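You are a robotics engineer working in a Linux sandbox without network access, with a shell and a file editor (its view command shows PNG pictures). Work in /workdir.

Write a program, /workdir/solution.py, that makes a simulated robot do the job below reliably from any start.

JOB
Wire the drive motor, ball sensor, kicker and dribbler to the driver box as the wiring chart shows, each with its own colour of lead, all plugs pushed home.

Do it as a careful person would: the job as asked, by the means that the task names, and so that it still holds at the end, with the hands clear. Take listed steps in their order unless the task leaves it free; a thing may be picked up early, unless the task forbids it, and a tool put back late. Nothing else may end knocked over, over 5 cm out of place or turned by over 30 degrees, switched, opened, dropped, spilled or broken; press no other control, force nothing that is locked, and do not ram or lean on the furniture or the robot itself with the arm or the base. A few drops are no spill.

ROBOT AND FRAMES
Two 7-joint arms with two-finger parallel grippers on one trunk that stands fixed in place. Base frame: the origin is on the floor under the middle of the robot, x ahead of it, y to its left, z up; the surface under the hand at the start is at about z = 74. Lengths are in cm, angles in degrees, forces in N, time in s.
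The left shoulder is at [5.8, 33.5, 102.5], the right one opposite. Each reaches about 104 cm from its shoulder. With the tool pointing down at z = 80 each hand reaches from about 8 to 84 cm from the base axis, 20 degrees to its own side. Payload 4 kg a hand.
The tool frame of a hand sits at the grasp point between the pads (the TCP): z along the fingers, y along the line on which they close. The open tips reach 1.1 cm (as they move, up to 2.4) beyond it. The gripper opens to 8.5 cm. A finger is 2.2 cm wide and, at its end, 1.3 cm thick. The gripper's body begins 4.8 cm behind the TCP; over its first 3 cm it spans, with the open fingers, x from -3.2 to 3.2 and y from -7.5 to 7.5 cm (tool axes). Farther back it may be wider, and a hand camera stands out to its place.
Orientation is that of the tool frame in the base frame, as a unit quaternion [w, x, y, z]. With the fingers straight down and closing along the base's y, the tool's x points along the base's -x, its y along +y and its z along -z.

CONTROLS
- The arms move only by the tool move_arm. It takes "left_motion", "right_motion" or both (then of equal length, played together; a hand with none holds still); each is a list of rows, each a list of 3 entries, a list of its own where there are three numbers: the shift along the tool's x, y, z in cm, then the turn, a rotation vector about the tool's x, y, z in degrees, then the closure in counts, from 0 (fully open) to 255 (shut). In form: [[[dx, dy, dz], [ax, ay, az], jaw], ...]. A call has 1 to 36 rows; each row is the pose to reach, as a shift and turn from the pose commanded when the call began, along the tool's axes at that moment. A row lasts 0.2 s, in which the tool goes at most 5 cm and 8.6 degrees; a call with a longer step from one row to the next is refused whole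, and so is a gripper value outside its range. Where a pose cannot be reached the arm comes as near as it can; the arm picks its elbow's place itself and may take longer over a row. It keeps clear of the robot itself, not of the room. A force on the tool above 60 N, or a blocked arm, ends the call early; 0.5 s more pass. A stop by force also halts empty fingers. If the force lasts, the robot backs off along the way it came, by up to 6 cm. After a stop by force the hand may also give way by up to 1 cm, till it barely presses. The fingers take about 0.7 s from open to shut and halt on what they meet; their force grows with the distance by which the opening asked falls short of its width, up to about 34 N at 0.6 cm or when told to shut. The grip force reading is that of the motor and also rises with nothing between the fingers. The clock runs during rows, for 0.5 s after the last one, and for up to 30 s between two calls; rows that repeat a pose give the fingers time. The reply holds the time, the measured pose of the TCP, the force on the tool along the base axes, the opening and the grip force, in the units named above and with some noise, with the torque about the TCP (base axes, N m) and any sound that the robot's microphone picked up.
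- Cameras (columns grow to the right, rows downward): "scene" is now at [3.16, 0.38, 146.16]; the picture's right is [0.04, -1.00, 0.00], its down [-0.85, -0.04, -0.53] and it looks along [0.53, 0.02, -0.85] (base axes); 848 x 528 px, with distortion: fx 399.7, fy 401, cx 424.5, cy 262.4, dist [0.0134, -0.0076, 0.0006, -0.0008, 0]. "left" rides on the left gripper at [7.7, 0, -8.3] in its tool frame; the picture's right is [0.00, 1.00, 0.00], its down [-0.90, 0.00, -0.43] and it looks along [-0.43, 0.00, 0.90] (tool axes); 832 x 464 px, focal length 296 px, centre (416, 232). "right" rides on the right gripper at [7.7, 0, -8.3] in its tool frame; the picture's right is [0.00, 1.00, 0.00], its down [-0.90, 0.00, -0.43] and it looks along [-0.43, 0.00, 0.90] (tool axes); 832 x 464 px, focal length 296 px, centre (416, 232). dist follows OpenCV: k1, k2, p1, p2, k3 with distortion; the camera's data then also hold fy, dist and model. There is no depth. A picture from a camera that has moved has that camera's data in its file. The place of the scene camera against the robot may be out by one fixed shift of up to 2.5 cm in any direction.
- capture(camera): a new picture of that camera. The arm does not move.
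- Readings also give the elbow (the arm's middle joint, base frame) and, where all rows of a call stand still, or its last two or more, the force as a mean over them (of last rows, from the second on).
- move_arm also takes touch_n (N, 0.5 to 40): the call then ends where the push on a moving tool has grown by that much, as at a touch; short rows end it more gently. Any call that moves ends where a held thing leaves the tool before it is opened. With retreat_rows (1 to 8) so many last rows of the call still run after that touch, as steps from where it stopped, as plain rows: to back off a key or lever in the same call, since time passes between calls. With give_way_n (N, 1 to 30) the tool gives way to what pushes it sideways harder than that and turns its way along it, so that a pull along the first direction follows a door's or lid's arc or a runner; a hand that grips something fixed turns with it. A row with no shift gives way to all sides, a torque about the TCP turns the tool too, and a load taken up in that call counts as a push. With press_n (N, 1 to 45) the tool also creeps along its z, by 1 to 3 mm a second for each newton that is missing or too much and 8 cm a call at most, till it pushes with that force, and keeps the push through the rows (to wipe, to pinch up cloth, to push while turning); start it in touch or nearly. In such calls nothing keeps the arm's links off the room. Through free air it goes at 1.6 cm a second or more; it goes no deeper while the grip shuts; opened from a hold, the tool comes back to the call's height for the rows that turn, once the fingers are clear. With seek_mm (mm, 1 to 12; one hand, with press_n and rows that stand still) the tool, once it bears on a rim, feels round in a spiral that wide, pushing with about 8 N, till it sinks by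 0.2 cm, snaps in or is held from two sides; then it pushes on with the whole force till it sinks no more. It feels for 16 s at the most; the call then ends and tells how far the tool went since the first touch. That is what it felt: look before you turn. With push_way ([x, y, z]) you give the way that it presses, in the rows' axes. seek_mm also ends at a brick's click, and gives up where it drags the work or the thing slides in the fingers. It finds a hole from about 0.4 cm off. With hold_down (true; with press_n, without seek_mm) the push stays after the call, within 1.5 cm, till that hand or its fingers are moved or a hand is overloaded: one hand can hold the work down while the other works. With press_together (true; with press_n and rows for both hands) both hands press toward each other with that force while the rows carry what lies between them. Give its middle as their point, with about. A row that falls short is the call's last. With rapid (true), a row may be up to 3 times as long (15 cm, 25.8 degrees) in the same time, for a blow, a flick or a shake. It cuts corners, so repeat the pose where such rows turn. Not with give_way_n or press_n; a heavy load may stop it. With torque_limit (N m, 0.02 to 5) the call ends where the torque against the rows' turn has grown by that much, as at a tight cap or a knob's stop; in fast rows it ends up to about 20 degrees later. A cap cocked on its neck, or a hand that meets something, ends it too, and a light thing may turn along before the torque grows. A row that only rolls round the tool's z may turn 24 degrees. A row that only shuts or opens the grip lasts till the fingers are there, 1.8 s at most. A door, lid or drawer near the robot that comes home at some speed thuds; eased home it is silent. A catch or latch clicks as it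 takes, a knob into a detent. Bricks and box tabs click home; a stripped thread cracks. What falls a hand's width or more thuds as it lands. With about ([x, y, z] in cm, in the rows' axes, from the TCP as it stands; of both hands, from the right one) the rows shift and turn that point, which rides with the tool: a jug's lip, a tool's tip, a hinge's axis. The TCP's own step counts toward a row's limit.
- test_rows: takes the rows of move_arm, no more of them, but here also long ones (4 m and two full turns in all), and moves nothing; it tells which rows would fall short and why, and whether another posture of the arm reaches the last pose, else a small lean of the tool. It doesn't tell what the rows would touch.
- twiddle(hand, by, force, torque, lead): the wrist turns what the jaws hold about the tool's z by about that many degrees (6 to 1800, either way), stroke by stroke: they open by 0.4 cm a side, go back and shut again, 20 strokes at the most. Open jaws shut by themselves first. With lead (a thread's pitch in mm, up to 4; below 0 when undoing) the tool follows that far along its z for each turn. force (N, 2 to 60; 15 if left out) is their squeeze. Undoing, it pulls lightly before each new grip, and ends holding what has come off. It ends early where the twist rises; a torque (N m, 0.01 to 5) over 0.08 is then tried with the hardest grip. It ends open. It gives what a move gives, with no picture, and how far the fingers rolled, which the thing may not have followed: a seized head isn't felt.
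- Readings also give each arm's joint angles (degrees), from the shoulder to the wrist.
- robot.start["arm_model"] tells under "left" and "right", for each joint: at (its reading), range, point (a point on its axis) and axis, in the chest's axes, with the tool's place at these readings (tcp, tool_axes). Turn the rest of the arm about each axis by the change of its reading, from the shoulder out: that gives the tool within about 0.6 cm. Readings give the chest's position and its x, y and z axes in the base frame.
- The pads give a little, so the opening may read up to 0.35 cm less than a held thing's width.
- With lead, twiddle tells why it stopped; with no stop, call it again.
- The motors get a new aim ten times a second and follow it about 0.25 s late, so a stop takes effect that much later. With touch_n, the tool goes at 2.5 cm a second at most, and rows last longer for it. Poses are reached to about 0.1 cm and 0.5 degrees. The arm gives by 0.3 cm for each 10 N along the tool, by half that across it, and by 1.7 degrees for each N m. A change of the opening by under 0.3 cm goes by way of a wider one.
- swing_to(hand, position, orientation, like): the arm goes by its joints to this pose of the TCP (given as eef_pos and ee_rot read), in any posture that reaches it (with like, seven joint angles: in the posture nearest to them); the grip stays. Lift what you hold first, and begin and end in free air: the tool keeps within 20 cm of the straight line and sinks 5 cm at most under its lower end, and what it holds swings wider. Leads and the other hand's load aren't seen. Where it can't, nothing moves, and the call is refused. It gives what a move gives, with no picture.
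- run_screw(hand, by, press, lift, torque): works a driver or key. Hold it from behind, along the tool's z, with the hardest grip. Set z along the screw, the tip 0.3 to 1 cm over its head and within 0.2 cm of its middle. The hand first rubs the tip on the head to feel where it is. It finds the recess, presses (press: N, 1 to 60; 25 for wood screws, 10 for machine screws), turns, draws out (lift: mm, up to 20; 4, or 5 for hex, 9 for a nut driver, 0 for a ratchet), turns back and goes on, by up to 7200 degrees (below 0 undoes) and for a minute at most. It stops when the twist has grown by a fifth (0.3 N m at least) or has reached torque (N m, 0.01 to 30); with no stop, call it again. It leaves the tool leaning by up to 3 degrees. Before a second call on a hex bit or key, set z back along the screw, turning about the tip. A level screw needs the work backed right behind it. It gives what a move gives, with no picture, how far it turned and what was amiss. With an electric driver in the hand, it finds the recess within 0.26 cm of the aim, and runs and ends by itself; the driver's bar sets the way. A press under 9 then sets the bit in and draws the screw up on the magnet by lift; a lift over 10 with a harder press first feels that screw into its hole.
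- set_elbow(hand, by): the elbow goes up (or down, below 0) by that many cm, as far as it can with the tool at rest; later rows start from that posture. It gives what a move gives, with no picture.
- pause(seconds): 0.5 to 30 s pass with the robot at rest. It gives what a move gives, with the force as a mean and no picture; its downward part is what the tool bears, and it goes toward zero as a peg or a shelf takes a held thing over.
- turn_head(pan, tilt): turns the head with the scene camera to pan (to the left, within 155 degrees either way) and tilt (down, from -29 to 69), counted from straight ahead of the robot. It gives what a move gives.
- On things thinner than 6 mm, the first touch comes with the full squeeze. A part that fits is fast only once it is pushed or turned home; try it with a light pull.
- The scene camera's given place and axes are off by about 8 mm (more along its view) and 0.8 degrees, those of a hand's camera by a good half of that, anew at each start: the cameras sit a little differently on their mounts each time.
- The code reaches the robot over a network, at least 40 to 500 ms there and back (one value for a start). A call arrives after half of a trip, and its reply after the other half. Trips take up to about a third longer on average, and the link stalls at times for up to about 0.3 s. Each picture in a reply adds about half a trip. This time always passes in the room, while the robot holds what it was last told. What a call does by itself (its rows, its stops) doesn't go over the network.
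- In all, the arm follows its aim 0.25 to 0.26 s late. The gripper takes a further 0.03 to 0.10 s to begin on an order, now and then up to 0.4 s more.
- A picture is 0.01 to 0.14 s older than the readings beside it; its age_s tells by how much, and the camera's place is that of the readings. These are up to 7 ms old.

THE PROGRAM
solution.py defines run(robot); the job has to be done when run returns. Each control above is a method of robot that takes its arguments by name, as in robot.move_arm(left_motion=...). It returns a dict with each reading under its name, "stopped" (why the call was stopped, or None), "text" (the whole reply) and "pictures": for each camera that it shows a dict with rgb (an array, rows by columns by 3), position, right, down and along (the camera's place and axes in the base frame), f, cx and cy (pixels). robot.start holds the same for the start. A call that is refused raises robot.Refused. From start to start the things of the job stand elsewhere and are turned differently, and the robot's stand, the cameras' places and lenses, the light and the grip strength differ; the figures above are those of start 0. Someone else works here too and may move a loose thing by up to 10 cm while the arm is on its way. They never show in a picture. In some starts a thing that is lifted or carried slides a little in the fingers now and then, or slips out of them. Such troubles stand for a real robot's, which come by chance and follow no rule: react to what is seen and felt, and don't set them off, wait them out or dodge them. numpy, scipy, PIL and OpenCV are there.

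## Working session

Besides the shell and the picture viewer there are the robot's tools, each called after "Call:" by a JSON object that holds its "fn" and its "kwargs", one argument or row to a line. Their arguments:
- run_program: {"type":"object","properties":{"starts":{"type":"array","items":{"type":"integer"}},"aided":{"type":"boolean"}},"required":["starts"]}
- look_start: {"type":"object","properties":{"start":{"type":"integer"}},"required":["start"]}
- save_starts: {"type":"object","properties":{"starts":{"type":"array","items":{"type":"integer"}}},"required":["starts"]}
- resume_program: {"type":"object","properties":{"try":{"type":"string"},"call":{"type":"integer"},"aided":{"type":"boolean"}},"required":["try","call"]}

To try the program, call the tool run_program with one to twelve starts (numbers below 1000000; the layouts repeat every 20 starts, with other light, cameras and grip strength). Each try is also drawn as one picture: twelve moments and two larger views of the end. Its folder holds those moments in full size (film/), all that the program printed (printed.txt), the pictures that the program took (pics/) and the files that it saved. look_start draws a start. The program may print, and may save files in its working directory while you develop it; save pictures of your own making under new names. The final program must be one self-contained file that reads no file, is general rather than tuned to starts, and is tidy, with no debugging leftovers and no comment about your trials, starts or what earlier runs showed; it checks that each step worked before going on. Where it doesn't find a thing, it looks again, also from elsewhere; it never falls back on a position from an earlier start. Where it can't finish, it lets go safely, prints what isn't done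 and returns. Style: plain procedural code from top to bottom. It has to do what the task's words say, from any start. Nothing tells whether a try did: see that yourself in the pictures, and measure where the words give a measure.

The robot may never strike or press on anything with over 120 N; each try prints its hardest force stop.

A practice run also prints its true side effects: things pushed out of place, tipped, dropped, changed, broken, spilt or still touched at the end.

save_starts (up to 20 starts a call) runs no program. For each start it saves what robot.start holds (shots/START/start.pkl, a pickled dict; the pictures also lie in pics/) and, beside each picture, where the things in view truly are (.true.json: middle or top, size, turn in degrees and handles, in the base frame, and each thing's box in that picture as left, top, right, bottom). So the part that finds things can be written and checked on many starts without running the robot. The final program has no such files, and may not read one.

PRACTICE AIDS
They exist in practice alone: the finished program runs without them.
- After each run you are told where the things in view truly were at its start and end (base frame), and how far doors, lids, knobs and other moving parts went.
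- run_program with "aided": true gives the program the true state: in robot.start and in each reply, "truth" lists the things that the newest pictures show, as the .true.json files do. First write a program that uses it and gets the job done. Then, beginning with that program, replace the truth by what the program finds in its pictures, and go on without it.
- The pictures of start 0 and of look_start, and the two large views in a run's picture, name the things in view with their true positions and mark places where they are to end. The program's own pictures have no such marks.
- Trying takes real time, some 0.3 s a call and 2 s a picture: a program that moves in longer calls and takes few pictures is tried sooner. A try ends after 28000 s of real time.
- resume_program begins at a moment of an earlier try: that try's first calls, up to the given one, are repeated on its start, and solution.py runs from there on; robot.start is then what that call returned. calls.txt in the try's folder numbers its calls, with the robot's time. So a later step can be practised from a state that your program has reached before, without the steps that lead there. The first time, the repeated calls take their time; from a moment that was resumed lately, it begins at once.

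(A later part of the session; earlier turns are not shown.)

```bash
cd /workdir && cat dev/p2_see.py
```

```text
# ---------------------------------------------------------------- pictures

def look(job, hand):
    view = make_view(hand, job.robot.capture(camera=hand.name)['pictures'][hand.name])
    tcp, axes = tool_pose(job, hand)
    view.from_tcp, view.tool_axes = view.picture['position'] - to_base(hand, tcp), hand.frame @ axes
    return view


def make_view(hand, picture):
    rgb = picture['rgb'].astype(np.float32)
    pixels = rgb[::4, ::4].reshape(-1, 3)
    level = pixels.mean(1)
    grey = (level > np.median(level)) & (np.ptp(pixels, axis=1) < 0.3 * level)
    if grey.sum() > 100:
        rgb /= np.median(pixels[grey] / level[grey, None], axis=0)
    view = SimpleNamespace(picture=picture, rgb=rgb, grey=rgb.mean(2), f=picture['f'],
                           middle=np.array([picture['cx'], picture['cy']]) - 0.5)
    view.place, view.axes = camera_pose(hand, picture)
    hue = cv2.cvtColor(rgb, cv2.COLOR_RGB2HSV)[..., 0]
    saturation = np.ptp(rgb, axis=2) / (rgb.max(2) + 10)
    view.masks = {colour: (np.abs(wrapped(hue - HUE[colour])) < 18)
                  & (saturation > LEAST_SATURATION[colour]) for colour in HUE}
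    view.masks['yellow'] &= hue > 41.5 - 10 * (saturation - 0.38)       # the wood is browner
    view.leads = np.any(list(view.masks.values()), axis=0)
    view.dark = (view.grey < 0.45 * np.percentile(view.grey, 75)) & ~view.leads
    view.tints = {colour: rgb @ np.cos(np.radians(HUE[colour] - np.float32([0, 120, 240])))
                  for colour in HUE}
    return view


def camera_pose(hand, picture):
    """Place and axes of a hand's camera, put right by what is known of its mount."""
    axes = np.array([picture['right'], picture['down'], picture['along']], float).T
    place = picture['position'] - hand.camera_offset + axes @ hand.mount[:3]
    return to_rig(hand, place), hand.frame.T @ axes @ turned('XYZ', hand.mount[3:])


def project(view, points):
    local = (points - view.place) @ view.axes
    return view.middle + view.f * local[..., :2] / np.maximum(local[..., 2:], 0.1)


def in_picture(view, pixels, margin=0):
    limit = np.array(view.grey.shape[::-1]) - 1 - margin
    return np.all((pixels >= margin) & (pixels <= limit), axis=-1)


def sample(image, pixels):
    return ndimage.map_coordinates(image, [pixels[..., 1], pixels[..., 0]], float, order=1)


def plane_points(middle, across, down, half_width, half_height, pitch):
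    u = np.arange(-round(half_width / pitch), round(half_width / pitch) + 1) * pitch
    v = np.arange(-round(half_height / pitch), round(half_height / pitch) + 1) * pitch
    return middle + u[None, :, None] * across + v[:, None, None] * down


# ---------------------------------------------------------------- finding the rig

def find_socket(view, guess, across, reach):
    """The pixel of the middle of the socket's dark disc near this place, or None."""
    grid = plane_points(guess, across, Z, reach + 1.1, reach + 1.1, 0.05)
    radius = np.linalg.norm(plane_points(np.zeros(3), X, Y, 1.1, 1.1, 0.05), axis=2)
    disc = np.where(radius > SOCKET_RADIUS, 1.0, 0.3 * (np.abs(radius - 0.3) < 0.08))
    patch = sample(view.grey, project(view, grid))
    match = cv2.matchTemplate(patch.astype(np.float32), disc.astype(np.float32),
                              cv2.TM_CCOEFF_NORMED)
    _, likeness, _, (column, row) = cv2.minMaxLoc(match)
    middle = grid[row + len(disc) // 2, column + len(disc) // 2]
    if likeness < 0.75 or not in_picture(view, project(view, middle), 15):
        return None
    spokes = ring(0, 1, 48)[:, 1:]
    terms = np.c_[spokes, np.ones(len(spokes))]
    rays = (spokes @ [across, Z])[:, None] * np.linspace(0.5, 1.0, 26)[:, None]
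    for _ in range(3):
        shade = sample(view.grey, project(view, middle + rays))
        dark, light = np.median(shade[:, :4]), np.median(shade[:, -3:])
        if light - dark < 8:
            return None
        rim = 1.01 - 0.02 * np.clip((shade - dark) / (light - dark), 0, 1).sum(1)
        circle = np.linalg.lstsq(terms, rim, rcond=None)[0]
        middle = middle + circle[:2] @ [across, Z]
    is_round = np.std(rim - terms @ circle) < 0.04 and abs(circle[2] - SOCKET_RADIUS) < 0.1
    return project(view, middle) if is_round else None


def find_sockets(view, reach, origin=np.zeros(3), yaw=0.0):
    """Each socket that shows within reach of its expected place, with its pixel."""
    pixels = [find_socket(view, origin + turned('Z', yaw) @ socket, heading(yaw + 90), reach)
              for socket in SOCKETS]
    return [(socket, pixel) for socket, pixel in zip(SOCKETS, pixels) if pixel is not None]


def find_rig(view):
    """Origin and yaw, in the view's frame, at which the row of sockets shows, or None."""
    shade = np.log(view.grey + 10)
    spots = np.clip(ndimage.gaussian_filter(shade, 6) - ndimage.gaussian_filter(shade, 2), 0, 0.25)
    places = plane_points(np.array([58.0, 0, SOCKETS[0, 2]]), Y, X, 25, 18, 0.3)
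    guesses = []
    for yaw in np.arange(-25, 25.1, 0.6):
        score = sum(sample(spots, project(view, places + offset))
                    for offset in SOCKETS[:, 1:2] * heading(yaw + 90))
        for _ in range(2):
            row, column = np.unravel_index(score.argmax(), score.shape)
            guesses.append((score[row, column], yaw, places[row, column] * [1, 1, 0]))
            score[max(row - 4, 0):row + 5, max(column - 4, 0):column + 5] = 0
    for _, yaw, origin in sorted(guesses, key=lambda guess: -guess[0])[:20]:
        view.sockets = find_sockets(view, 1.4, origin, yaw)
        if len(view.sockets) >= 6:
            return origin, yaw
    return None


def fit_mount(hand, views):
    """Fit the camera's mount and the rig's frame to the sockets seen; gives the miss in pixels."""
    def misses(values):
        hand.mount, hand.origin, hand.frame = values[:6], values[6:9], turned('Z', values[9])
        for view in views:
            view.place, view.axes = camera_pose(hand, view.picture)
        return np.concatenate([project(view, socket) - pixel
                               for view in views for socket, pixel in view.sockets]
                              + [0.2 * values[:6], [0.3 * (values[8] - TABLE_Z)]])

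    start = np.r_[hand.mount, hand.origin, yaw_of(hand.frame[:, 0])]
    fitted = least_squares(misses, start, loss='soft_l1', f_scale=0.3).x
    return float(np.median(np.abs(misses(fitted))))


def calibrate(job, hand):
    """Find the rig, and show its sockets to a hand's camera from several sides; gives the views."""
    mirror = np.array([1, hand.side, 1])
    for far_place, far_lean in (([37, 6, 28], 28), ([32, 12, 32], 24), ([41, -2, 26], 32)):
        take_over(job, hand, flipped=True)
        rise(job, hand, 24)
        hand.origin, hand.frame, hand.mount = TABLE_Z * Z, np.eye(3), np.zeros(6)
        travel(job, hand, far_place * mirror, (0, far_lean, 0), settle=1)
        views = [look(job, hand)]
        found = find_rig(views[0])
        if not found:
            continue
        hand.origin, hand.frame = to_base(hand, found[0]), turned('Z', found[1])
        if fit_mount(hand, views) > 0.5:
            continue
        for place, yaw, lean in (([-14, 12, 22], -18, 18), ([-9, 20, 14], 15, 18),
                                 ([-9, 14, 16], 0, 0), ([-10, 8, 12], -38, 18),
                                 ([-10, 8, 12], 38, 18), ([-9, 2, 11], 0, 33)):
            travel(job, hand, place * mirror, (yaw * hand.side, lean, 0), settle=1)
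            views.append(look(job, hand))
            views[-1].sockets = find_sockets(views[-1], 1.2)
            fit_mount(hand, views)
        for view in views:
            view.sockets = find_sockets(view, 0.3)
        if min(len(view.sockets) for view in views) >= 3:
            terms = np.vstack([np.c_[np.eye(3), view.tool_axes] for view in views])
            seen = np.concatenate([view.from_tcp for view in views])
            hand.camera_offset = np.linalg.lstsq(terms, seen, rcond=None)[0][:3]
            miss = fit_mount(hand, views)
            print(f'{hand.name} camera set on the sockets to {miss:.2f} px')
            note('mount', hand.mount, hand.origin, yaw_of(hand.frame[:, 0]), hand.camera_offset, [len(v.sockets) for v in views])
            if miss < 0.25:
                return views
    raise Unfinished(f'the {hand.name} camera does not show the sockets well enough')


# ---------------------------------------------------------------- reading the chart

def inked_span(ink, axis):
    profile = ndimage.uniform_filter1d(ink.max(axis), 3)
    return np.flatnonzero(profile > 0.45 * profile.max())


def lettering(ink, last_letter=False):
    """A line of print cut out tightly and brought to one size, ready to be compared."""
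    ink = np.clip(ink - np.percentile(ink, 30), 0, None)
    columns = inked_span(ink, 0)
    if len(columns) < 3:
        return np.zeros(64 * 16)
    if last_letter:
        columns = columns[np.diff(columns).argmax() + 1:]
    cut = ink[:, columns[0]:columns[-1] + 1]
    rows = inked_span(cut, 1)
    cut = cut[rows[0]:rows[-1] + 1]
    cut = ndimage.gaussian_filter(cv2.resize(cut, (64, 16), interpolation=cv2.INTER_AREA), 0.8)
    cut = cut.ravel() - cut.mean()
    return cut / (np.linalg.norm(cut) + 1e-9)


def socket_label(views, socket):
    """What is printed over a socket, from the view that shows it largest."""
    half_width, height, half_height = (1.0, 1.7, 0.8) if socket in PORTS else (4.0, 1.5, 0.6)
    grid = plane_points(SOCKETS[socket] + height * Z, -Y, -Z, half_width, half_height, 0.04)

    def size(view):
        corners = project(view, grid[[0, 0, -1, -1], [0, -1, -1, 0]])
        clear = in_picture(view, corners).all() and corners[:, 1].max() < FINGER_ROW + 10
        return clear * cv2.contourArea(corners.astype(np.float32))

    view = max(views, key=size)
    return lettering(-sample(view.grey, project(view, grid)))


def chart_field(view, fields, pixel, port):
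    """The white print in the chart's dark field at this pixel, or None."""
    number = fields[int(pixel[1]), int(pixel[0])] if in_picture(view, pixel) else 0
    if not number:
        return None
    hull = cv2.convexHull(np.argwhere(fields == number)[:, ::-1].astype(np.int32))[:, 0]
    slant = hull @ np.array([[1, -1, -1, 1], [2, 2, -2, -2]])       # the picture is upside down
    corners = hull[slant.argmax(0)].astype(np.float32)
    area = cv2.contourArea(corners)
    if area < 300 or area < 0.85 * cv2.contourArea(hull) or hull[:, 1].max() > FINGER_ROW + 25:
        return None
    warp = cv2.getPerspectiveTransform(corners, np.float32([[0, 0], [240, 0], [240, 64], [0, 64]]))
    return lettering(cv2.warpPerspective(view.grey, warp, (240, 64))[8:-8, 7:-7], port)


def chart_rows(view):
    """For each colour of line on the chart, the print at its left and at its right end."""
    rows = {}
    for colour in HUE:
        blobs, _ = ndimage.label(view.masks[colour])
        for number, box in enumerate(ndimage.find_objects(blobs), 1):
            if box[1].stop - box[1].start < 40 or colour in rows:
                continue
            pixels = np.argwhere(blobs == number)[:, ::-1].astype(float)
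            middle = pixels.mean(0)
            along = np.linalg.svd(pixels - middle, full_matrices=False)[2][0]
            along *= np.sign(along[0])
            run = (pixels - middle) @ along
            paper = np.percentile(sample(view.grey, pixels + [0, 0.12 * np.ptp(run)]), 80)
            fields, _ = ndimage.label(ndimage.binary_opening(ndimage.binary_fill_holes(
                (view.grey < 0.5 * paper) & ~view.leads), np.ones((5, 5))))
            name = chart_field(view, fields, middle + along * (run.max() + 6), False)
            port = chart_field(view, fields, middle + along * (run.min() - 6), True)
            if name is not None and port is not None:
                rows[colour] = name, port
    return rows


def best_match(likeness):
    """Which label each print is, or None unless one way to pair them is clearly the best."""
    orders = np.array(list(permutations(range(len(likeness)))))
    scores = likeness[np.arange(len(likeness)), orders].sum(1)
    second, best = np.sort(scores)[-2:]
    note('likeness', likeness, best - second)
    return orders[scores.argmax()] if best - second > 0.3 and best > 0.5 * len(likeness) else None


def read_chart(job, views):
    """The sockets of each colour's lead, left one first, by the words on chart and boxes."""
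    labels = np.array([socket_label(views, socket) for socket in range(len(SOCKETS))])
    prints = {colour: [] for colour in HUE}
    for hand in sorted(job.hands, key=lambda hand: hand.parked):
        take_over(job, hand)
        rise(job, hand, 26)
        for place, lean in (([-3, 0, 28], 52), ([-1, -2, 31], 46), ([-4, 3, 25], 58)):
            travel(job, hand, np.array(place) * [1, hand.side, 1], (0, lean, 0), settle=1)
            for colour, row in chart_rows(look(job, hand)).items():
                prints[colour].append(row)
            if not all(prints.values()):
                continue
            likeness = np.array([np.mean(rows, axis=0) for rows in prints.values()]) @ labels.T
            devices, ports = best_match(likeness[:, 0, DEVICES]), best_match(likeness[:, 1, PORTS])
            if devices is not None and ports is not None:
                break
        travel(job, hand, [-16, 0, 28], (0, 10, 0))
        if all(prints.values()) and devices is not None and ports is not None:
            return {colour: sorted((DEVICES[device], PORTS[port]))
                    for colour, device, port in zip(prints, devices, ports)}
    raise Unfinished('the wiring chart could not be read')
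```

```bash
cd /workdir && cat dev/p3_plugs.py
```

```text
# ---------------------------------------------------------------- measuring a plug

def outside(hull, pixels):
    return (pixels @ hull.equations[:, :2].T + hull.equations[:, 2]).max(1)


def outline(view, plug):
    """Points of the plug, in its frame, that make up its coloured outline, with their normals."""
    parts = plug_parts(plug.colour)
    hulls = [ConvexHull(project(view, on_plug(plug, part))) for part in parts]
    points, normals = [], []
    for part, hull, count in zip(parts, hulls, (56, 24)):
        corners = np.r_[hull.vertices, hull.vertices[0]]
        sides = np.diff(hull.points[corners], axis=0)
        run = run_lengths(hull.points[corners])
        along = np.linspace(0, run[-1], count, endpoint=False)
        rim = np.array([np.interp(along, run, values) for values in part[corners].T]).T
        side = sides[np.searchsorted(run, along, 'right') - 1]
        pixels = project(view, on_plug(plug, rim))
        free = np.all([outside(other, pixels) > 1 for other in hulls if other is not hull], axis=0)
        points.append(rim[free])
        normals.append((side[:, ::-1] * [1, -1] / np.linalg.norm(side, axis=1)[:, None])[free])
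    return np.vstack(points), np.vstack(normals)


def find_edges(view, colour, pixels, normals, reach):
    """Where the colour ends along each normal, and whether it does so within reach."""
    steps = np.arange(-reach - 1.5, reach + 1.6, 0.5)
    inside = sample(view.masks[colour], pixels[:, None] + steps[:, None] * normals[:, None])
    best = (np.cumsum(inside - 0.5, axis=1) - 0.1 * np.abs(steps)).argmax(1)
    edges = pixels + steps[best, None] * normals
    steps_across = np.arange(-2.0, 2.6, 0.5)
    tint = sample(view.tints[colour], edges[:, None] + steps_across[:, None] * normals[:, None])
    inner, outer = tint[:, :2].mean(1), tint[:, -1]
    share = np.clip((tint - outer[:, None]) / np.maximum(inner - outer, 1)[:, None], 0, 1)
    edges += (0.5 * share.sum(1) - 1.95)[:, None] * normals
    covered = sample(view.leads & ~view.masks[colour], edges + 2.5 * normals) > 0.5
    return edges, (best > 1) & (best < len(steps) - 3) & ~covered & in_picture(view, edges, 3)


def fit_plug(views, guess, doubt, reaches):
    """Move a plug from a guess till its outline lies on its colour's edges in all views.

    doubt is how far the guess may be out, along and about the plug's axes; reaches are the
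    lengths within which edges are sought, round by round.
    """
    def placed(values):
        return new_plug(guess.colour, on_plug(guess, values[:3]),
                        guess.axes @ turned('XYZ', values[3:6]))

    def misses(values):
        plug = placed(values)
        return np.concatenate([((project(view, on_plug(plug, points)) - edges) * normals).sum(1)
                               for view, points, normals, edges in seen]) + values[6]

    def costs(values):
        return np.r_[weights * misses(values), values / np.r_[doubt, 0.4]]

    values = np.zeros(7)
    for reach in reaches:
        plug, seen, count = placed(values), [], 0
        for view in views:
            points, normals = outline(view, plug)
            scale = view.f / np.linalg.norm(plug.centre - view.place)
            pixels = project(view, on_plug(plug, points))
            edges, found = find_edges(view, plug.colour, pixels, normals, reach * scale)
            seen.append((view, points[found], normals[found], edges[found]))
            count += np.sum(found | (sample(~view.dark, pixels - 2 * normals) > 0.5))
        for _ in range(2):
            weights = 0.7 / np.hypot(1, misses(values) / max(0.3 * reach * scale, 0.7))
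            values = least_squares(costs, values, method='lm', max_nfev=30).x
    plug = placed(values)
    plug.quality = (np.abs(misses(values)) < max(0.07 * scale, 0.7)).sum() / max(count, 40)
    return plug


def seated(views, colour, socket):
    """The plug that stands in this socket, fully or not, or None."""
    plug = fit_plug(views, seated_plug(colour, socket), (0.6, 0.05, 0.03, 12, 1.5, 1.5),
                    (0.9, 0.4, 0.2, 0.12))
    off_line = np.linalg.norm((plug.centre - SOCKETS[socket])[1:])
    return plug if plug.quality > 0.4 and off_line < 0.25 and plug.centre[0] > -2.7 else None


def stands_out(plug):
    return -PLUG_HALF[0] - plug.centre[0]


# ---------------------------------------------------------------- mapping the leads

def mark_leads(view):
    """For each colour, the pixels along its middle and how deep every pixel lies inside it."""
    view.spines, view.depths = {}, {}
    for colour, mask in view.masks.items():
        blobs, _ = ndimage.label(mask, np.ones((3, 3)))
        mask = mask & (np.bincount(blobs.ravel()) > 10)[blobs]
        inner, outer = (cv2.distanceTransform(side.astype(np.uint8), cv2.DIST_L2, 0)
                        for side in (mask, ~mask))
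        depth = ndimage.gaussian_filter(np.where(mask, inner, 1 - np.minimum(outer, 50)), 0.8)
        bend = ndimage.laplace(depth)
        near = mask & (bend < -0.3)
        steps = -np.array(np.gradient(depth))[::-1, near].T / bend[near, None]
        view.spines[colour] = (np.argwhere(near)[:, ::-1] + steps)[np.abs(steps).max(1) < 0.6]
        view.depths[colour] = np.where(view.leads | view.dark, np.maximum(depth, 0.3), depth)
    return view


def depth_inside(view, colour, points):
    """How far inside this colour the points show; next to nothing where they are hidden."""
    distance = (points - view.place) @ view.axes[:, 2]
    return sample(view.depths[colour], project(view, points)) * distance / view.f


def balls_at(view, colour, pixels, heights):
    """Centre and radius of what shows at these pixels, were it at these heights."""
    rays = (np.c_[(pixels - view.middle) / view.f, np.ones(len(pixels))] @ view.axes.T)[:, None]
    centres = view.place + rays * (heights[..., None] - view.place[2]) / rays[..., 2:].clip(-9, -0.2)
    return np.dstack([centres, depth_inside(view, colour, centres)])


def lead_balls(views, colour, plugs):
    """For each view, balls strung along a lead, each at the height that suits the others best.

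    What shows within the outline of these plugs is left out.
    """
    heights = np.r_[CABLE_RADIUS, np.arange(0.3, 9.0, 0.08)]
    strings = []
    for view in views:
        pixels = view.spines[colour]
        for plug, part in product(plugs, plug_parts(colour)[:2]):
            pixels = pixels[outside(ConvexHull(project(view, on_plug(plug, part))), pixels) > 1]
        balls = balls_at(view, colour, pixels, heights)
        misses = sum(np.clip(balls[..., 3] + 0.1 - depth_inside(other, colour, balls[..., :3]), 0, 0.8)
                     for other in views if other is not view)
        balls = balls[np.arange(len(balls)), (misses + 0.012 * heights).argmin(1)]
        strings.append(balls[balls[:, 0] < 0.3])
    return strings


def within(plug, points, half):
    return np.all(np.abs((points[..., :3] - plug.centre) @ plug.axes) < half, axis=-1)


def likeliest_plug(views, colour, centres, known):
    """The plug, at one of these centres and pointing any way, that the views bear out best."""
    solid = [(x, y, 0) for x in (-1, -0.5, 0, 0.5, 1) for y in (-0.35, 0.35)]
    solid += [(x, 0, 0) for x in (-1.7, -2.0, -2.3, -2.6, -3.0)]
    around = [(x, side * y, 0) for side in (-1, 1) for x, y in
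              ((-2.1, 0.8), (-1, 1.1), (0, 1.1), (1, 1.1), (1.8, 0.4), (2.1, 0.05))]
    turns = turned('Z', np.arange(0, 360, 15)[:, None])
    points = centres[:, None, None] + np.array(solid + around) @ turns.transpose(0, 2, 1)
    filled = np.clip([depth_inside(view, colour, points) / 0.15 for view in views], -1, 1)
    for plug in known:
        filled[:, within(plug, points, (2.2, 0.8, 2.0))] = -1
    scores = (filled[..., :len(solid)].mean((0, 3)) - 0.6 * filled[..., len(solid):].min(0).mean(2))
    place, turn = np.unravel_index(scores.argmax(), scores.shape)
    return fit_plug(views, new_plug(colour, centres[place], turns[turn]), (0.5, 0.5, 0.4, 10, 10, 12),
                    (0.6, 0.35, 0.2, 0.15))


def loose_plugs(views, colour, known):
    """The plugs of a lead, sought where it is thick, other than those known already."""
    balls = np.vstack(lead_balls(views, colour, known))
    steps = 0.5 * np.array(list(product((-1, 0, 1), (-1, 0, 1), [0])))
    centres = (balls[balls[:, 3] > 0.45, None, :3] + steps).reshape(-1, 3)
    centres[:, 2] = np.maximum(centres[:, 2], PLUG_HALF[2])
    centres = np.unique(np.round(centres / 0.35), axis=0) * 0.35
    plugs = list(known)
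    while len(plugs) < 2:
        for plug in plugs:
            centres = centres[~within(plug, centres, (2.5, 1.1, 1.3))]
        if not len(centres):
            break
        plugs.append(likeliest_plug(views, colour, centres, plugs))
    return plugs[len(known):]


def plug_balls(plug):
    corner = PLUG_HALF - PLUG_ROUNDING
    centres = list(product(np.linspace(-corner[0], corner[0], 6), *np.outer(corner[1:], (-1, 1))))
    centres += [(x, 0, 0) for x in (-2.0, -1.6, 1.6, PLUG_HALF[0] + PIN[plug.colour] - 0.3)]
    return np.c_[on_plug(plug, np.array(centres)), np.full(len(centres), PLUG_ROUNDING)]


def cable_balls(views, colour, plugs):
    """Balls along a cable. One that no second view bears out takes the height of one nearby."""
    strings = lead_balls(views, colour, [plug for plug in plugs if plug.quality > CLEARLY_SEEN])
    trees = [KDTree(string[:, :3]) for string in strings]
    agreed = [sum(tree.query(string[:, :3])[0] < 0.3 for tree in trees) > 1 for string in strings]
    balls = [np.vstack([string[sure] for string, sure in zip(strings, agreed)])]
    for view, string, sure in zip(views, strings, agreed):
        pixels = project(view, string[~sure, :3])
        nearest = KDTree(project(view, balls[0][:, :3])).query(pixels, distance_upper_bound=15)[1]
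        heights = np.r_[balls[0][:, 2], CABLE_RADIUS][nearest, None]
        balls.append(balls_at(view, colour, pixels, heights)[:, 0])
    balls = np.vstack(balls)
    balls[balls[:, 3] < 0.4, 3] = CABLE_RADIUS
    balls[balls[:, 2] < 0.45, 2] = CABLE_RADIUS
    return balls[balls[:, 0] < 0.3]


def cable_path(plug, balls):
    """Points along the cable, a good centimetre apart, from a plug's middle onwards."""
    path, way = [plug.centre, on_plug(plug, RELIEF_END * X)], -plug.axes[:, 0]
    while len(balls) and run_lengths(path)[-1] < LEAD_LENGTH - 4:
        offsets = balls[:, :3] - path[-1]
        distance = np.linalg.norm(offsets, axis=1) + 1e-9
        cost = distance + 5 * (1 - offsets @ way / distance) + 9 * (distance < 1)
        if cost.min() > 3.6:
            break
        close = np.linalg.norm(offsets - offsets[cost.argmin()], axis=1) < 0.5
        way = unit(offsets[close].mean(0))
        path.append(balls[close, :3].mean(0))


def trace_lead(plugs, balls):
    """A lead from end to end: points on it, how far along each lies, and an even chain of links.

    What hangs over the table's edge is thought of as lying straight on beyond it.
    """
    first, *others = sorted(plugs, key=lambda plug: -plug.quality)
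    path = cable_path(first, balls)
    at_edge = np.flatnonzero(off_table(path[2:]) > -1.2)
    if others and others[0].quality > 0.4:
        back = cable_path(others[0], balls)
    elif others and not len(at_edge):
        back = others[0].centre[None]
    else:
        path = path[:3 + min(at_edge, default=len(path))]
        outwards = max((-X, Y, -Y), key=lambda way: off_table(path[-1] + 9 * way))
        back = path[-1:] + outwards * (LEAD_LENGTH - run_lengths(path)[-1])
    near, far = run_lengths(path), LEAD_LENGTH - run_lengths(back)
    middle = np.clip(LEAD_LENGTH / 2, far[-1], near[-1])
    points = np.r_[path[near <= middle], back[far > middle + 0.3][::-1]]
    lengths = np.r_[near[near <= middle], far[far > middle + 0.3][::-1]]
    even = np.linspace(0, LEAD_LENGTH, LINKS + 1)
    chain = np.array([np.interp(even, lengths, values) for values in points.T]).T
    return SimpleNamespace(points=points, lengths=lengths, chain=chain * [1, 1, 0])


def map_table(views, wiring):
    """The plug in each socket, the loose plugs and the cables, as these views show them."""
    scene = SimpleNamespace(views=views, seats={}, loose=[], cables={}, leads={})
    for colour, sockets in wiring.items():
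        seats = {socket: plug for socket in sockets if (plug := seated(views, colour, socket))}
        loose = loose_plugs(views, colour, seats.values())
        plugs = [*seats.values(), *loose]
        scene.seats.update(seats)
        scene.loose += loose
        scene.cables[colour] = cable_balls(views, colour, plugs)
        if plugs:
            scene.leads[colour] = trace_lead(plugs, scene.cables[colour])
    return scene


def all_plugs(scene):
    return [*scene.seats.values(), *scene.loose]


def obstacles(scene, but_plug=None, but_cable=None):
    """The balls of all leads, but for one plug and for the cable of a colour along some points."""
    balls = [plug_balls(plug) for plug in all_plugs(scene)
             if plug is not but_plug and plug.quality > CLEARLY_SEEN]
    for colour, cable in scene.cables.items():
        if but_cable and colour == but_cable[0] and len(cable):
            cable = cable[distance_to_path(cable[:, :3], but_cable[1]) > 0.6]
        balls.append(cable)
    return np.vstack(balls)


def other_leads(scene, colour):
    """The balls of all leads but that of this colour."""
    return np.vstack([cable for other, cable in scene.cables.items() if other != colour]
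                     + [plug_balls(plug) for plug in all_plugs(scene) if plug.colour != colour])


def lies_on(views, upper, lower):
    """Whether one lead lies across another, so that it cuts that one's picture in pieces."""
    votes = 0
    for view in views:
        pieces, _ = ndimage.label(view.masks[lower], np.ones((3, 3)))
        lead = view.masks[lower] & (np.bincount(pieces.ravel()) > 10)[pieces]
        bridges = (cv2.dilate(view.masks[upper].astype(np.uint8), None)
                   & cv2.dilate(lead.astype(np.uint8), None, iterations=7))
        joined, _ = ndimage.label(lead | bridges, np.ones((3, 3)))
        votes += len(np.unique(joined[lead])) < len(np.unique(pieces[lead]))
    return votes > len(views) / 2


def runs_under(scene, plug):
    """Whether another lead hangs over this plug or over the first stretch of its cable."""
    path = cable_path(plug, scene.cables[plug.colour])[:15]
    path = np.linspace(path[:-1], path[1:], 5).reshape(-1, 3)
    balls = other_leads(scene, plug.colour)
    distance, nearest = KDTree(path[:, :2]).query(balls[:, :2])
    return np.sum((distance < 0.5) & (balls[:, 2] > path[nearest, 2] + 1.0)) > 4


def distance_to_path(points, path):
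    fine = np.linspace(path[:-1], path[1:], 5).reshape(-1, 3) if len(path) > 1 else path
    return KDTree(fine * [1, 1, 0.6]).query(points * [1, 1, 0.6])[0]
```

```bash
cd /workdir && cat dev/p4_handle.py
```

```text
# ---------------------------------------------------------------- choosing a grip

def hand_shape(gap):
    """Fingers and body, each by its half sizes along x and y at heights over the finger tips."""
    pad = gap / 2
    return (np.array([[0, 1.1, pad + 1.3], [3.6, 1.1, pad + 1.3], [4.3, 1.35, pad + 2.7],
                      [5.1, 1.35, pad + 3.3], [9.3, 1.35, 6.6], [10.3, 1.35, 6.4]]),
            np.array([[4.5, 1.95, pad + 1.6], [7.1, 1.95, 2.6], [7.2, 3.2, 3.8], [10.2, 3.2, 3.8],
                      [10.3, 3.8, 4.3], [26, 4.5, 4.5]]))


@lru_cache
def hand_points(gap):
    edges = np.vstack([np.linspace(part[:-1], part[1:], 6).reshape(-1, 3)
                       for part in hand_shape(gap)])
    quarter = np.c_[edges[:, 1:], TIP - edges[:, 0]]
    return np.vstack([quarter * [x, y, 1] for x, y in product((-1, 1), (-1, 0, 1))]
                     + [CAMERA_IN_TOOL + ball(3.2)])


def rig_clearance(place, axes, gap):
    x, y, z = (place + hand_points(gap) @ axes.T).T
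    return min(np.max([front - x, least - np.abs(y), np.abs(y) - most, z - top], axis=0).min()
               for front, least, most, top in RIG_BLOCKS)


def lead_clearance(balls, place, axes, gap):
    """How far the fingers stay from these balls as they come down along the tool and shut."""
    x, y, z = ((balls[:, :3] - place) @ axes).T
    heights, half_x, half_y = hand_shape(gap)[0].T
    apart = np.max([np.abs(x) - np.interp(TIP - z, heights, half_x),
                    np.abs(y) - np.interp(TIP - z, heights, half_y), z - TIP], axis=0)
    return (apart - balls[:, 3]).min(initial=9.0)


def new_grip(balls, place, angles, gap, cost):
    """A pose for the open fingers with its cost, or None if the rig or a lead is in the way."""
    axes = tool_axes(angles)
    room = lead_clearance(balls, place, axes, gap)
    if room < 0.02 or min(rig_clearance(place - back * axes[:, 2], axes, gap)
                          for back in (0, HOVER / 2, HOVER)) < 0.15:
        return None
    return SimpleNamespace(place=place, angles=angles, gap=gap, room=room,
                           cost=cost + 4 * max(0.4 - room, 0))


def fits_at_socket(hold):
    place, angles = pose_for(hold, SOCKETS[0] - PLUG_HALF[0] * X)
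    return angles[1] < 35 and rig_clearance(place, tool_axes(angles), RELEASE_GAP) > 0.1


def plug_grips(scene, plug):
    """The free ways to take a plug by its sides."""
    tail = on_plug(plug, np.outer((-1.5, -3.2), X))
    balls = obstacles(scene, plug, (plug.colour, tail))
    balls = balls[np.linalg.norm(balls[:, :2] - plug.centre[:2], axis=1) < 9]
    pitch = np.degrees(np.arcsin(plug.axes[2, 0]))
    grips = []
    for lean, ahead, depth, gap in product((10, 4, 20), (0.2, 0.6, 1.0, -0.2), (1.9, 2.25),
                                           (3.0, 2.4, 2.0)):
        angles = np.array([yaw_of(plug.axes[:, 0]), lean + pitch, 0])
        axes = tool_axes(angles)
        place = plug.centre - axes @ [-ahead, 0, depth]
        lack = max(0.12 - (place + hand_points(gap) @ axes.T)[:, 2].min(), 0)
        cost = (0.03 * abs(lean - 10) + 0.8 * abs(ahead - 0.2) + 1.5 * (depth - 1.9)
                + 0.4 * (3.0 - gap))
        grip = new_grip(balls, place - lack * axes[:, 2], angles, gap, cost)
        if grip and fits_at_socket(hold_of(plug, grip.place, axes)):
            grips.append(changed(grip, end_angles=np.array([0, lean, 0])))
    return grips


def cable_grips(scene, colour):
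    """The free ways to take a lead by its cable, each with the link of its chain that it holds."""
    path, lengths = scene.leads[colour].points, scene.leads[colour].lengths
    grips = []
    for index in range(2, len(path) - 2):
        point, way = path[index], path[index - 1] - path[index + 1]
        if off_table(point) > -1 or np.linalg.norm(way) > 5:
            continue
        balls = obstacles(scene, None, (colour, path[max(index - 2, 1):min(index + 3, len(path) - 1)]))
        for turn, lean in product((0, 180), (0, 12, -12)):
            angles = np.array([wrapped(yaw_of(way) + turn), lean, 0])
            tips = np.r_[point[:2], max(point[2] - 0.9, 0) + 1.1 * np.sin(np.radians(abs(lean)))]
            grip = new_grip(balls, tips - TIP * tool_axes(angles)[:, 2], angles, CABLE_GAP,
                            0.03 * abs(lean) + 0.3 * point[2] + 0.5 * excess(off_table(point) + 4))
            if grip:
                grips.append(changed(grip, point=point, end_angles=None,
                                     link=int(LINKS * lengths[index] / LEAD_LENGTH)))
    return grips


def reachable(hand, flipped, grip):
    """The grip, turned the way round in which the arm can also go on to its end, or None."""
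    yaw = grip.angles[0]
    for start_yaw in (yaw, yaw - 360 * np.sign(yaw))[:1 + (abs(yaw) > 150)]:
        start = np.r_[start_yaw, grip.angles[1:]]
        end = start + [grip.turn, 0, 0] if grip.end_angles is None else grip.end_angles
        poses = [(grip.place + HOVER * Z, share * start) for share in (0, 0.5, 1)]
        poses += zip(np.linspace(grip.place, grip.end, 5), np.linspace(start, end, 5))
        poses += [(grip.end + 7 * Z, end)]
        if all(joint_room(hand, poses[:count], flipped) > 5 for count in (1, 4, None)):
            return changed(grip, angles=start)
    return None


def changed(thing, **changes):
    return SimpleNamespace(**{**vars(thing), **changes})


def best_grip(hand, flipped, grips):
    """The least troublesome of these grips that the arm can take and carry to its end, or None."""
    hopeless = set()
    for grip in sorted(grips, key=lambda grip: grip.cost):
        if (*grip.angles, *grip.end) not in hopeless:
            found = reachable(hand, flipped, grip)
            if found:
                return found
            hopeless.add((*grip.angles, *grip.end))
    return None


def clear_of_rig(grip):
    """Whether the hand stays clear of the rig on the way from a grip to its end."""
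    return all(rig_clearance(grip.place + share * (grip.end - grip.place),
                             tool_axes(grip.angles + [share * grip.turn, 0, 0]), grip.gap) > 0.3
               for share in (0.5, 1))


def bound_for(grips, socket):
    return [changed(grip, end=SOCKETS[socket] + [-1.6, 0, 2]) for grip in grips]


# ---------------------------------------------------------------- foreseeing how a lead moves

def inside_loops(job, colours, places, margin):
    """How far these places lie within the V that each of these leads makes once plugged in."""
    depths = [np.zeros(places.shape[:-1])]
    for colour in colours:
        left, right = SOCKETS[job.wiring[colour], 1]
        along = places[..., 0] + np.sqrt(LEAD_LENGTH ** 2 - (left - right) ** 2) / 2 - 0.6
        aside = np.abs(places[..., 1] - (left + right) / 2)
        depths.append(margin + np.min([along, (left - right) / 2 - aside,
                                       0.7 * (2.5 + along - aside)], axis=0))
    return np.max(depths, axis=0)


def out_of_reach(hand, places, margin=0.0):
    """By how much these places are too near or too far for a hand to work there with ease."""
    shoulder = to_rig(hand, SHOULDER * [1, hand.side, 1])
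    distance = np.linalg.norm((places - shoulder)[..., :2], axis=-1)
    return excess(np.maximum(EASY_REACH[0] - distance, distance - EASY_REACH[1]) + margin)


def out_of_the_way(job, sockets, places):
    """By how much no one hand can bring a plug from these places to each of these sockets."""
    return np.mean([np.min([out_of_reach(hand, places, 4.0)
                            + out_of_reach(hand, SOCKETS[socket] - 15 * X) for hand in job.hands],
                           axis=0) for socket in sockets], axis=0)


def hemmed_in(plug):
    """Whether a plug lies so near to the rig that the hand has no room there."""
    axes = tool_axes((yaw_of(plug.axes[:, 0]), 10, 0))
    return rig_clearance(plug.centre - 2.25 * axes[:, 2], axes, 2.0) < 0.3


def crowding(balls, places, wanted):
    distance = KDTree(balls[::4, :2]).query(places[..., :2], distance_upper_bound=wanted)[0]
    return excess(wanted - distance)


def slide(chain, link, shifts, turns, loose):
    """How a lead lies after each step, as the fingers shift and turn one link of its chain.

    The chain is springy, and rubs on the table mostly with its plugs; of those, one that is not
    loose stays put. Each row of shifts and turns is a step, each column another move.
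    """
    friction = np.full(LINKS + 1, CABLE_FRICTION)
    friction[:2] = (PLUG_FRICTION, CABLE_FRICTION) if loose[0] else 1.0
    friction[-2:] = (CABLE_FRICTION, PLUG_FRICTION) if loose[1] else 1.0
    points = chain @ [1, 1j, 0]
    levers = np.abs(np.diff(points)) * np.tri(LINKS + 1, LINKS, -1)
    levers -= levers[link:link + 2].mean(0)
    joints = np.diff(np.eye(LINKS), axis=0)
    springs, held = joints.T @ joints * LINKS / LEAD_LENGTH, 50 * np.eye(LINKS)[link]
    start = np.unwrap(np.angle(np.diff(points)))
    angles, change, states = np.tile(start, (shifts.shape[1], 1)), 0, [points]
    for grip, turn in zip(points[link:link + 2].mean() + shifts @ [1, 1j, 0], np.radians(turns)):
        before, angles = angles, angles + 0.7 * change
        for _ in range(3):
            ways = np.exp(1j * angles)
            slips = grip[:, None] + ways @ levers.T - states[-1]
            rub = friction / np.maximum(np.abs(slips), 0.05)
            stiffness = ((levers.T * rub[:, None]) @ levers * (ways[..., None] / ways[:, None]).real
                         + springs + np.diag(held + 0.02))
            torques = (((rub * slips) @ levers / ways).imag + (angles - 0.8 * start) @ springs
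                       + held * (angles - start - turn[:, None]))
            angles = angles - np.linalg.solve(stiffness, torques[..., None])[..., 0].clip(-0.3, 0.3)
        change = angles - before
        states.append(grip[:, None] + np.exp(1j * angles) @ levers.T)
    return np.real(np.array(states[1:])[..., None] * [1, -1j, 0])


def bending(chains):
    """The angle at each joint of these chains."""
    links = np.diff(chains @ [1, 1j, 0])
    return np.angle(links[..., 1:] * links[..., :-1].conj())


def self_crossings(chains):
    points = chains @ [1, 1j, 0]
    sides = ((points[..., None, :] - points[..., :-1, None]) / np.diff(points)[..., None]).imag
    straddles = sides[..., 1:] * sides[..., :-1] < -1e-6
    return (straddles & straddles.swapaxes(-1, -2)).sum((-1, -2)) / 2


def awkwardness(job, scene, colour, chains, earlier, sockets):
    """How hard it will be to bring the first end of each of these chains to these sockets.

    It is to lie clear of the rig, the table's edge, all leads and where the earlier ones hang.
    """
    balls, places = other_leads(scene, colour), chains[..., 0, :]
    own = np.linalg.norm(chains[..., 4:, :] - places[..., None, :], axis=-1).min(-1)
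    return (0.3 * crowding(balls, places, 5.0) + 0.7 * crowding(balls, places, 3.0)
            + 0.5 * crowding(balls, chains[..., :LINKS // 2, :], 5.0).mean(-1)
            + 1.5 * excess(5 - own) + 2 * self_crossings(chains) + 0.6 * excess(places[..., 0] + 7.5)
            + 0.4 * excess(off_table(places) + 6) + 1.5 * excess(off_table(places) + 3.5)
            + 0.2 * inside_loops(job, earlier, places, 2 * LOOP_MARGIN)
            + 0.5 * inside_loops(job, earlier, places, LOOP_MARGIN + 1)
            + 0.4 * out_of_the_way(job, sockets, places))


def loose_ends(scene, colour):
    """For each end of a lead's chain, whether it is loose."""
    return [all(np.linalg.norm((plug.centre - end)[:2]) > 0.01 for plug in scene.seats.values())
            for end in scene.leads[colour].chain[[0, -1]]]


def plan_pulls(job, scene, colour, link, earlier):
    """The pulls on this link that best lay a lead's plugs in the open: shift, turn and cost.

    There is one for each hand and each way to turn the fingers.
    """
    def so_far(values):
        return np.maximum.accumulate(values)

    chain, loose = scene.leads[colour].chain, loose_ends(scene, colour)
    balls, distances = other_leads(scene, colour), np.arange(2.0, 29.0, 2.0)[:, None]
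    yaws, rates = np.array(list(product(range(0, 360, 15), (-2.0, 0.0, 2.0)))).T
    shifts, turns = distances[..., None] * [heading(yaw) for yaw in yaws], distances * rates
    chains, goals = slide(chain, link, shifts, turns, loose), chain[link:link + 2].mean(0) + shifts
    brushes = so_far(excess(crowding(balls, chains, 2.0) - crowding(balls, chain, 2.0)))
    overhang = so_far(excess(off_table(chains) - np.maximum(off_table(chain), -3)))
    costs = (0.05 * distances + 0.01 * np.abs(turns) + 0.3 * crowding(balls, goals, 5.0)
             + 0.8 * so_far(crowding(balls[balls[:, 2] > DRAG_HEIGHT - 0.5], goals, 2.0))
             + 0.4 * np.abs(bending(chains) - bending(chain)).sum(-1)
             + brushes.mean(-1) + 0.3 * overhang.max(-1)
             + 0.5 * excess(chains[..., 3:-3, 0].max(-1) + 2)
             + 99 * ((goals[..., 0] > -7) | (off_table(goals) > -5))
             + 9 * (np.linalg.norm((chains - chain)[..., [0, -1], :], axis=-1).max(-1) < 3))
    for end, way, length in ((0, 1, link + 0.5), (-1, -1, LINKS - link - 0.5)):
        if loose[end]:
            costs += 0.8 * brushes[..., end] + 2 * overhang[..., end] + awkwardness(
                job, scene, colour, chains[..., ::way, :], earlier, free_sockets(job, scene, colour))
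        else:
            taut = np.linalg.norm(goals - chain[end], axis=-1) - length * LEAD_LENGTH / LINKS
            costs += 2 * excess(taut + 5)
    pulls = []
    for hand, rate in product(job.hands, np.unique(rates)):
        totals = np.where(rates == rate, costs + 2 * out_of_reach(hand, goals), np.inf)
        best = np.unravel_index(totals.argmin(), totals.shape)
        pulls.append((shifts[best], turns[best], totals[best], chains[best]))
    return pulls


def trouble_for_mate(job, scene, plug, socket):
    """How awkwardly a lead's other end will lie once this plug has been carried to a socket."""
    chain = scene.leads[plug.colour].chain
    if np.linalg.norm(chain[-1] - plug.centre) < np.linalg.norm(chain[0] - plug.centre):
        chain = chain[::-1]
    (x, y, _), (_, socket_y, _) = plug.centre, SOCKETS[socket]
    stops = np.array([[x, y, 0], [min(x, -8), y, 0], [-8, socket_y, 0], [-2, socket_y, 0]]) - [x, y, 0]
    turns = -yaw_of(plug.axes[:, 0]) * np.array([0, 0, 1, 1])
    shifts, turns = (np.concatenate([np.linspace(start, stop, count) for start, stop, count
                                     in zip(values, values[1:], (4, 24, 4))]) for values in (stops, turns))
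    chains = slide(chain, 0, shifts[:, None], turns[:, None], (True, True))[:, 0, ::-1]
    left = [other for other in job.wiring[plug.colour] if other != socket]
    return (awkwardness(job, scene, plug.colour, chains[-1], [], left)
            + excess(off_table(chains[:, 0]).max() + 8))


def free_sockets(job, scene, colour):
    return [socket for socket in job.wiring[colour] if socket not in scene.seats]


def loose_mates(scene, plug):
    return [other for other in scene.loose if other.colour == plug.colour and other is not plug]


# ---------------------------------------------------------------- taking and carrying a lead

def hover_over(job, hand, grip):
    """Bring the open fingers over a grip, keeping out from over the rig; gives a view or None."""
    place = grip.place - HOVER * tool_axes(grip.angles)[:, 2]
    hand.jaw = jaw_for(grip.gap)
    rise(job, hand, 16)
    if (travel(job, hand, [min(place[0], -10), place[1], 18], grip.angles)
            and move(job, hand, [(place, grip.angles)], step=2.0, settle=1)):
        return mark_leads(look(job, hand))
    return None


def come_down(job, hand, grip, allowance):
    """Lower the open fingers along the tool onto a grip; False if they stop short of it."""
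    hand.jaw = jaw_for(grip.gap)
    along = tool_axes(grip.angles)[:, 2]
    if (move(job, hand, [(grip.place - (HOVER - 1) * along, grip.angles)])
            and line_up(job, hand, grip.place - 2.2 * along, grip.angles, touch_n=4)):
        move(job, hand, [(grip.place, grip.angles)], step=0.25, settle=1, touch_n=3)
    note('down', tool_pose(job, hand)[0] - grip.place, reading(job, hand, 'force'))
    return tool_pose(job, hand)[0][2] < grip.place[2] + allowance


def shut_on(job, hand, width):
    """Shut in two stages, the second only if nothing wider than expected is in the fingers."""
    first = set_gap(job, hand, width + 0.15)
    note('first', first, reading(job, hand, 'finger_force'), reading(job, hand, 'force'))
    if first > width + 0.27 or np.linalg.norm(reading(job, hand, 'force')) > 7:
        return False
    set_gap(job, hand, 0)
    note('gap', reading(job, hand, 'finger_gap'), reading(job, hand, 'force'))
    return holds(job, hand, width)


def holds(job, hand, width):
    return -0.31 < reading(job, hand, 'finger_gap') - width < 0.2


def let_go(job, hand, gap):
    set_gap(job, hand, gap)
    shift_by(job, hand, 7 * Z, step=1.5, settle=1)


def hold_of(plug, tcp, axes):
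    """How a plug lies in the tool frame once the fingers have shut on it."""
    along = plug.axes[:, 0] @ axes
    lean = np.degrees(np.arctan2(along[2], -along[0]))
    return new_plug(plug.colour, (plug.centre - tcp) @ axes * [1, 0, 1], tool_axes((0, lean, 0)).T)


def held_plug(job, hand, hold):
    tcp, axes = tool_pose(job, hand)
    return new_plug(hold.colour, tcp + axes @ hold.centre, axes @ hold.axes)


def pose_for(hold, centre, nose_up=0.0):
    """The tool's pose that puts the held plug here, pointing at the sockets but for nose_up."""
    along, to_pin = hold.axes[:, 0], PLUG_HALF[0] + PIN[hold.colour] / 2
    angles = np.array([0, np.degrees(np.arctan2(along[2], -along[0])) + nose_up, 0])
    return centre + to_pin * X - tool_axes(angles) @ on_plug(hold, to_pin * X), angles


def look_closer(job, step):
    """Hover over a step's grip and map the table anew; gives the scene, or None."""
    view = hover_over(job, step.hand, step.grip)
    return view and map_table([view, *step.scene.views], job.wiring)


def take_plug(job, step):
    """Look at the step's plug closely and grip it; gives how it lies in the tool frame, or None."""
    hand, scene = step.hand, look_closer(job, step)
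    plug = scene and next((plug for plug in all_plugs(scene) if plug.colour == step.colour
                           and within(step.plug, plug.centre, 1.0)), None)
    if plug is None:
        return None
    seen = fit_plug(scene.views[:1], plug, (0.4, 0.4, 0.04, 3, 2, 5), (0.5, 0.25, 0.12))
    note('close', desc(plug), desc(seen))
    if seen.quality < CLEARLY_SEEN or plug.axes[:, 0] @ step.plug.axes[:, 0] < 0.9:
        return None
    plug.centre, plug.axes = seen.centre, seen.axes
    grip = best_grip(hand, hand.flipped, bound_for(plug_grips(scene, plug), step.socket))
    note('grip', grip)
    if grip is None or abs(grip.angles[0] - current_angles(job, hand)[0]) > 40:
        return None
    if come_down(job, hand, grip, 0.35) and shut_on(job, hand, PLUG_WIDTH):
        return hold_of(plug, *tool_pose(job, hand))
    let_go(job, hand, grip.gap)
    return None


def before_socket(colour, socket):
    return seated_plug(colour, socket).centre - (PIN[colour] + STANDOFF) * X


def carry(job, hand, place, angles):
    """Bring what is held to this pose, going low over the table; False if its lead is caught."""
    start, start_angles = tool_pose(job, hand)[0], current_angles(job, hand)
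    stops = [(np.r_[start[:2], min(start[2] + 1.5, CARRY_HEIGHT)], start_angles),
             ([min(start[0], -8), start[1], CARRY_HEIGHT], start_angles)]
    above = np.r_[place[:2], CARRY_HEIGHT]
    return (move(job, hand, stops, touch_n=TUG)
            and travel(job, hand, np.minimum(above, [-8, 99, 99]), angles, touch_n=TUG)
            and move(job, hand, [(above, angles), (place, angles)], touch_n=TUG))


def slacken(job, hand):
    """Yield sideways to a taut lead till it no longer pulls."""
    for _ in range(6):
        pull = felt(job, hand)
        if np.linalg.norm(pull) < 2.5:
            break
        shift = unit(pull) * [1, 1, 0]
        shift[0] = min(shift[0], max(-6 - tool_pose(job, hand)[0][0], 0))
        shift_by(job, hand, shift, settle=2)


def set_down(job, hand, height):
    """Lower what is held till it touches, or the hand is down to this height, and let it go."""
    if reading(job, hand, 'finger_gap') > 0.07:
        slacken(job, hand)
        shift_by(job, hand, min(height - tool_pose(job, hand)[0][2], 0) * Z, step=0.4, touch_n=3)
        slacken(job, hand)
    let_go(job, hand, max(CABLE_GAP, reading(job, hand, 'finger_gap') + 1.2))


def put_back(job, hand, grip):
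    """Lay the held plug down where it was taken."""
    if reading(job, hand, 'finger_gap') > 0.07:
        slacken(job, hand)
        carry(job, hand, np.array([min(grip.place[0], -8), grip.place[1], 6]), grip.angles)
    set_down(job, hand, grip.place[2] + 0.2)


def drag(job, step):
    """Pull a lead over the table by its cable; True if it was pulled all the way."""
    hand, scene, planned = step.hand, look_closer(job, step), step.grip
    if scene is None or step.colour not in scene.leads:
        return False
    grip = best_grip(hand, hand.flipped, [
        changed(grip, end=grip.place + planned.end - planned.place, turn=planned.turn,
                cost=grip.cost + 0.5 * np.linalg.norm(grip.point - planned.point))
        for grip in cable_grips(scene, step.colour)
        if np.linalg.norm(grip.point - planned.point) < 2.0
        and abs(wrapped(grip.angles[0] - planned.angles[0])) < 40
        and depth_inside(scene.views[0], step.colour, grip.point[None])[0] > 0.05])
    if grip is None or abs(grip.angles[0] - planned.angles[0]) > 40 or not clear_of_rig(grip):
        return False
    note('cable grip', grip.place, grip.angles, grip.room, grip.link)
    if not (come_down(job, hand, grip, 0.2) and shut_on(job, hand, 2 * CABLE_RADIUS)):
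        let_go(job, hand, CABLE_GAP)
        return False
    balls = other_leads(scene, step.colour)
    passed = KDTree(np.linspace(grip.place, grip.end, 20)[:, :2]).query(balls[:, :2])[0] < 2.5
    top = np.clip(np.percentile(np.r_[balls[passed, 2], 0], 97) + 1.2, DRAG_HEIGHT, CARRY_HEIGHT - TIP)
    lift = max(top + TIP - grip.place[2], 1) * Z
    stops = [(grip.place + lift, grip.angles), (grip.end + lift, grip.angles + [grip.turn, 0, 0])]
    pulled = move(job, hand, stops, touch_n=TUG) and holds(job, hand, 2 * CABLE_RADIUS)
    note('dragged', pulled, tool_pose(job, hand)[0], reading(job, hand, 'finger_gap'), reading(job, hand, 'force'))
    set_down(job, hand, TIP + 0.6)
    return pulled


# ---------------------------------------------------------------- pushing a plug home

def see_hold(job, hand, hold):
    """How the plug lies in the tool frame by a new picture, or None if it does not show well."""
    view, guess = look(job, hand), held_plug(job, hand, hold)
    plug = fit_plug([view], guess, (0.3, 0.03, 0.3, 0.5, 8, 0.5), (0.8, 0.4, 0.2, 0.1))
    seen = hold_of(plug, *tool_pose(job, hand))
    note('hold', seen.centre, pose_for(seen, np.zeros(3))[1][1], round(plug.quality, 2), 'was', hold.centre, pose_for(hold, np.zeros(3))[1][1])
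    return seen if plug.quality > CLEARLY_SEEN else None


def short_of_home(job, hand, hold):
    return stands_out(held_plug(job, hand, hold))


def snapped(job):
    return 'snap' in job.now['text']


def feel_in(job, hand, force):
    """Let the held plug's pin feel its way into the socket and push it; True if it snaps home."""
    way = X @ tool_pose(job, hand)[1]
    send_rows(job, hand, [[[0, 0, 0], [0, 0, 0], hand.jaw]] * 3, press_n=force, seek_mm=5,
              push_way=way.tolist())
    return snapped(job)


def press_home(job, hand, hold):
    """Push on a plug whose pin is in, keeping it straight and free of side forces.

    True if it snaps in, or bears firmly on the socket's face.
    """
    straight = tool_axes(pose_for(hold, SOCKETS[0])[1])
    shift, firm = np.zeros(3), 0
    for _ in range(14):
        axes = tool_pose(job, hand)[1]
        turn = Rotation.from_matrix(axes.T @ straight).as_rotvec(degrees=True)
        send_rows(job, hand, [[(shift @ axes).tolist(), turn.tolist(), hand.jaw]] * 3,
                  about=on_plug(hold, 1.6 * X).tolist())
        force = felt(job, hand)
        note('   press', short_of_home(job, hand, hold), force)
        firm += force[0] < -20 and short_of_home(job, hand, hold) < HOME_WITHIN
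        if snapped(job) or firm == 4:
            return True
        shift = 0.25 * (force[0] > -20) * X + 0.8 * GIVE * force * [0, 1, 1]
    return False


def relieve(job, hand):
    """Give way till the hand no longer presses on what it holds."""
    for _ in range(3):
        force = felt(job, hand) @ tool_pose(job, hand)[1]
        if np.linalg.norm(force) > 3:
            send_rows(job, hand, [[(GIVE * force).tolist(), [0, 0, 0], hand.jaw]] * 2)


def insert(job, hand, hold, socket):
    """Line the held plug up with its socket and push it home; True if it goes in."""
    standoff = before_socket(hold.colour, socket)
    for force in (18, 20, 24):
        hold = see_hold(job, hand, hold) if holds(job, hand, PLUG_WIDTH) else None
        if hold is None or not fits_at_socket(hold):
            break
        line_up(job, hand, *pose_for(hold, standoff, NOSE_UP[hold.colour]), touch_n=TUG)
        shift_by(job, hand, (STANDOFF - 0.1) * X, step=0.1, touch_n=3)
        is_in = feel_in(job, hand, force)
        note('pushed', short_of_home(job, hand, hold), reading(job, hand, 'force'), job.now['stopped'][30:90] if job.now['stopped'] else None)
        if is_in or (short_of_home(job, hand, hold) < PIN[hold.colour] - 0.3
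                     and press_home(job, hand, hold)):
            return True
        relieve(job, hand)
        shift_by(job, hand, (standoff[0] - held_plug(job, hand, hold).centre[0]) * X, step=0.3)
    return False


def release_in_socket(job, step):
    """Let the plug go without disturbing it; True if it then shows home."""
    relieve(job, step.hand)
    let_go(job, step.hand, RELEASE_GAP)
    plug = seated([look(job, step.hand)], step.colour, step.socket)
    note('seat', step.socket, plug and desc(plug))
    return plug is not None and stands_out(plug) < HOME_WITHIN


def plug_in(job, step):
    """Take a loose plug, bring it to its socket and push it home; True if it shows home."""
    hand = step.hand
    hold = take_plug(job, step)
    if hold is None:
        return False
    if (carry(job, hand, *pose_for(hold, before_socket(hold.colour, step.socket)))
            and insert(job, hand, hold, step.socket)):
        return release_in_socket(job, step)
    put_back(job, hand, step.grip)
    return False


def push_again(job, step):
    """Take a plug that stands in its socket and push it fully home; True if it shows home."""
    hold = take_plug(job, step)
    if hold is None:
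        return False
    if press_home(job, step.hand, hold):
        job.pushed_again.add(step.socket)
    return release_in_socket(job, step)
```

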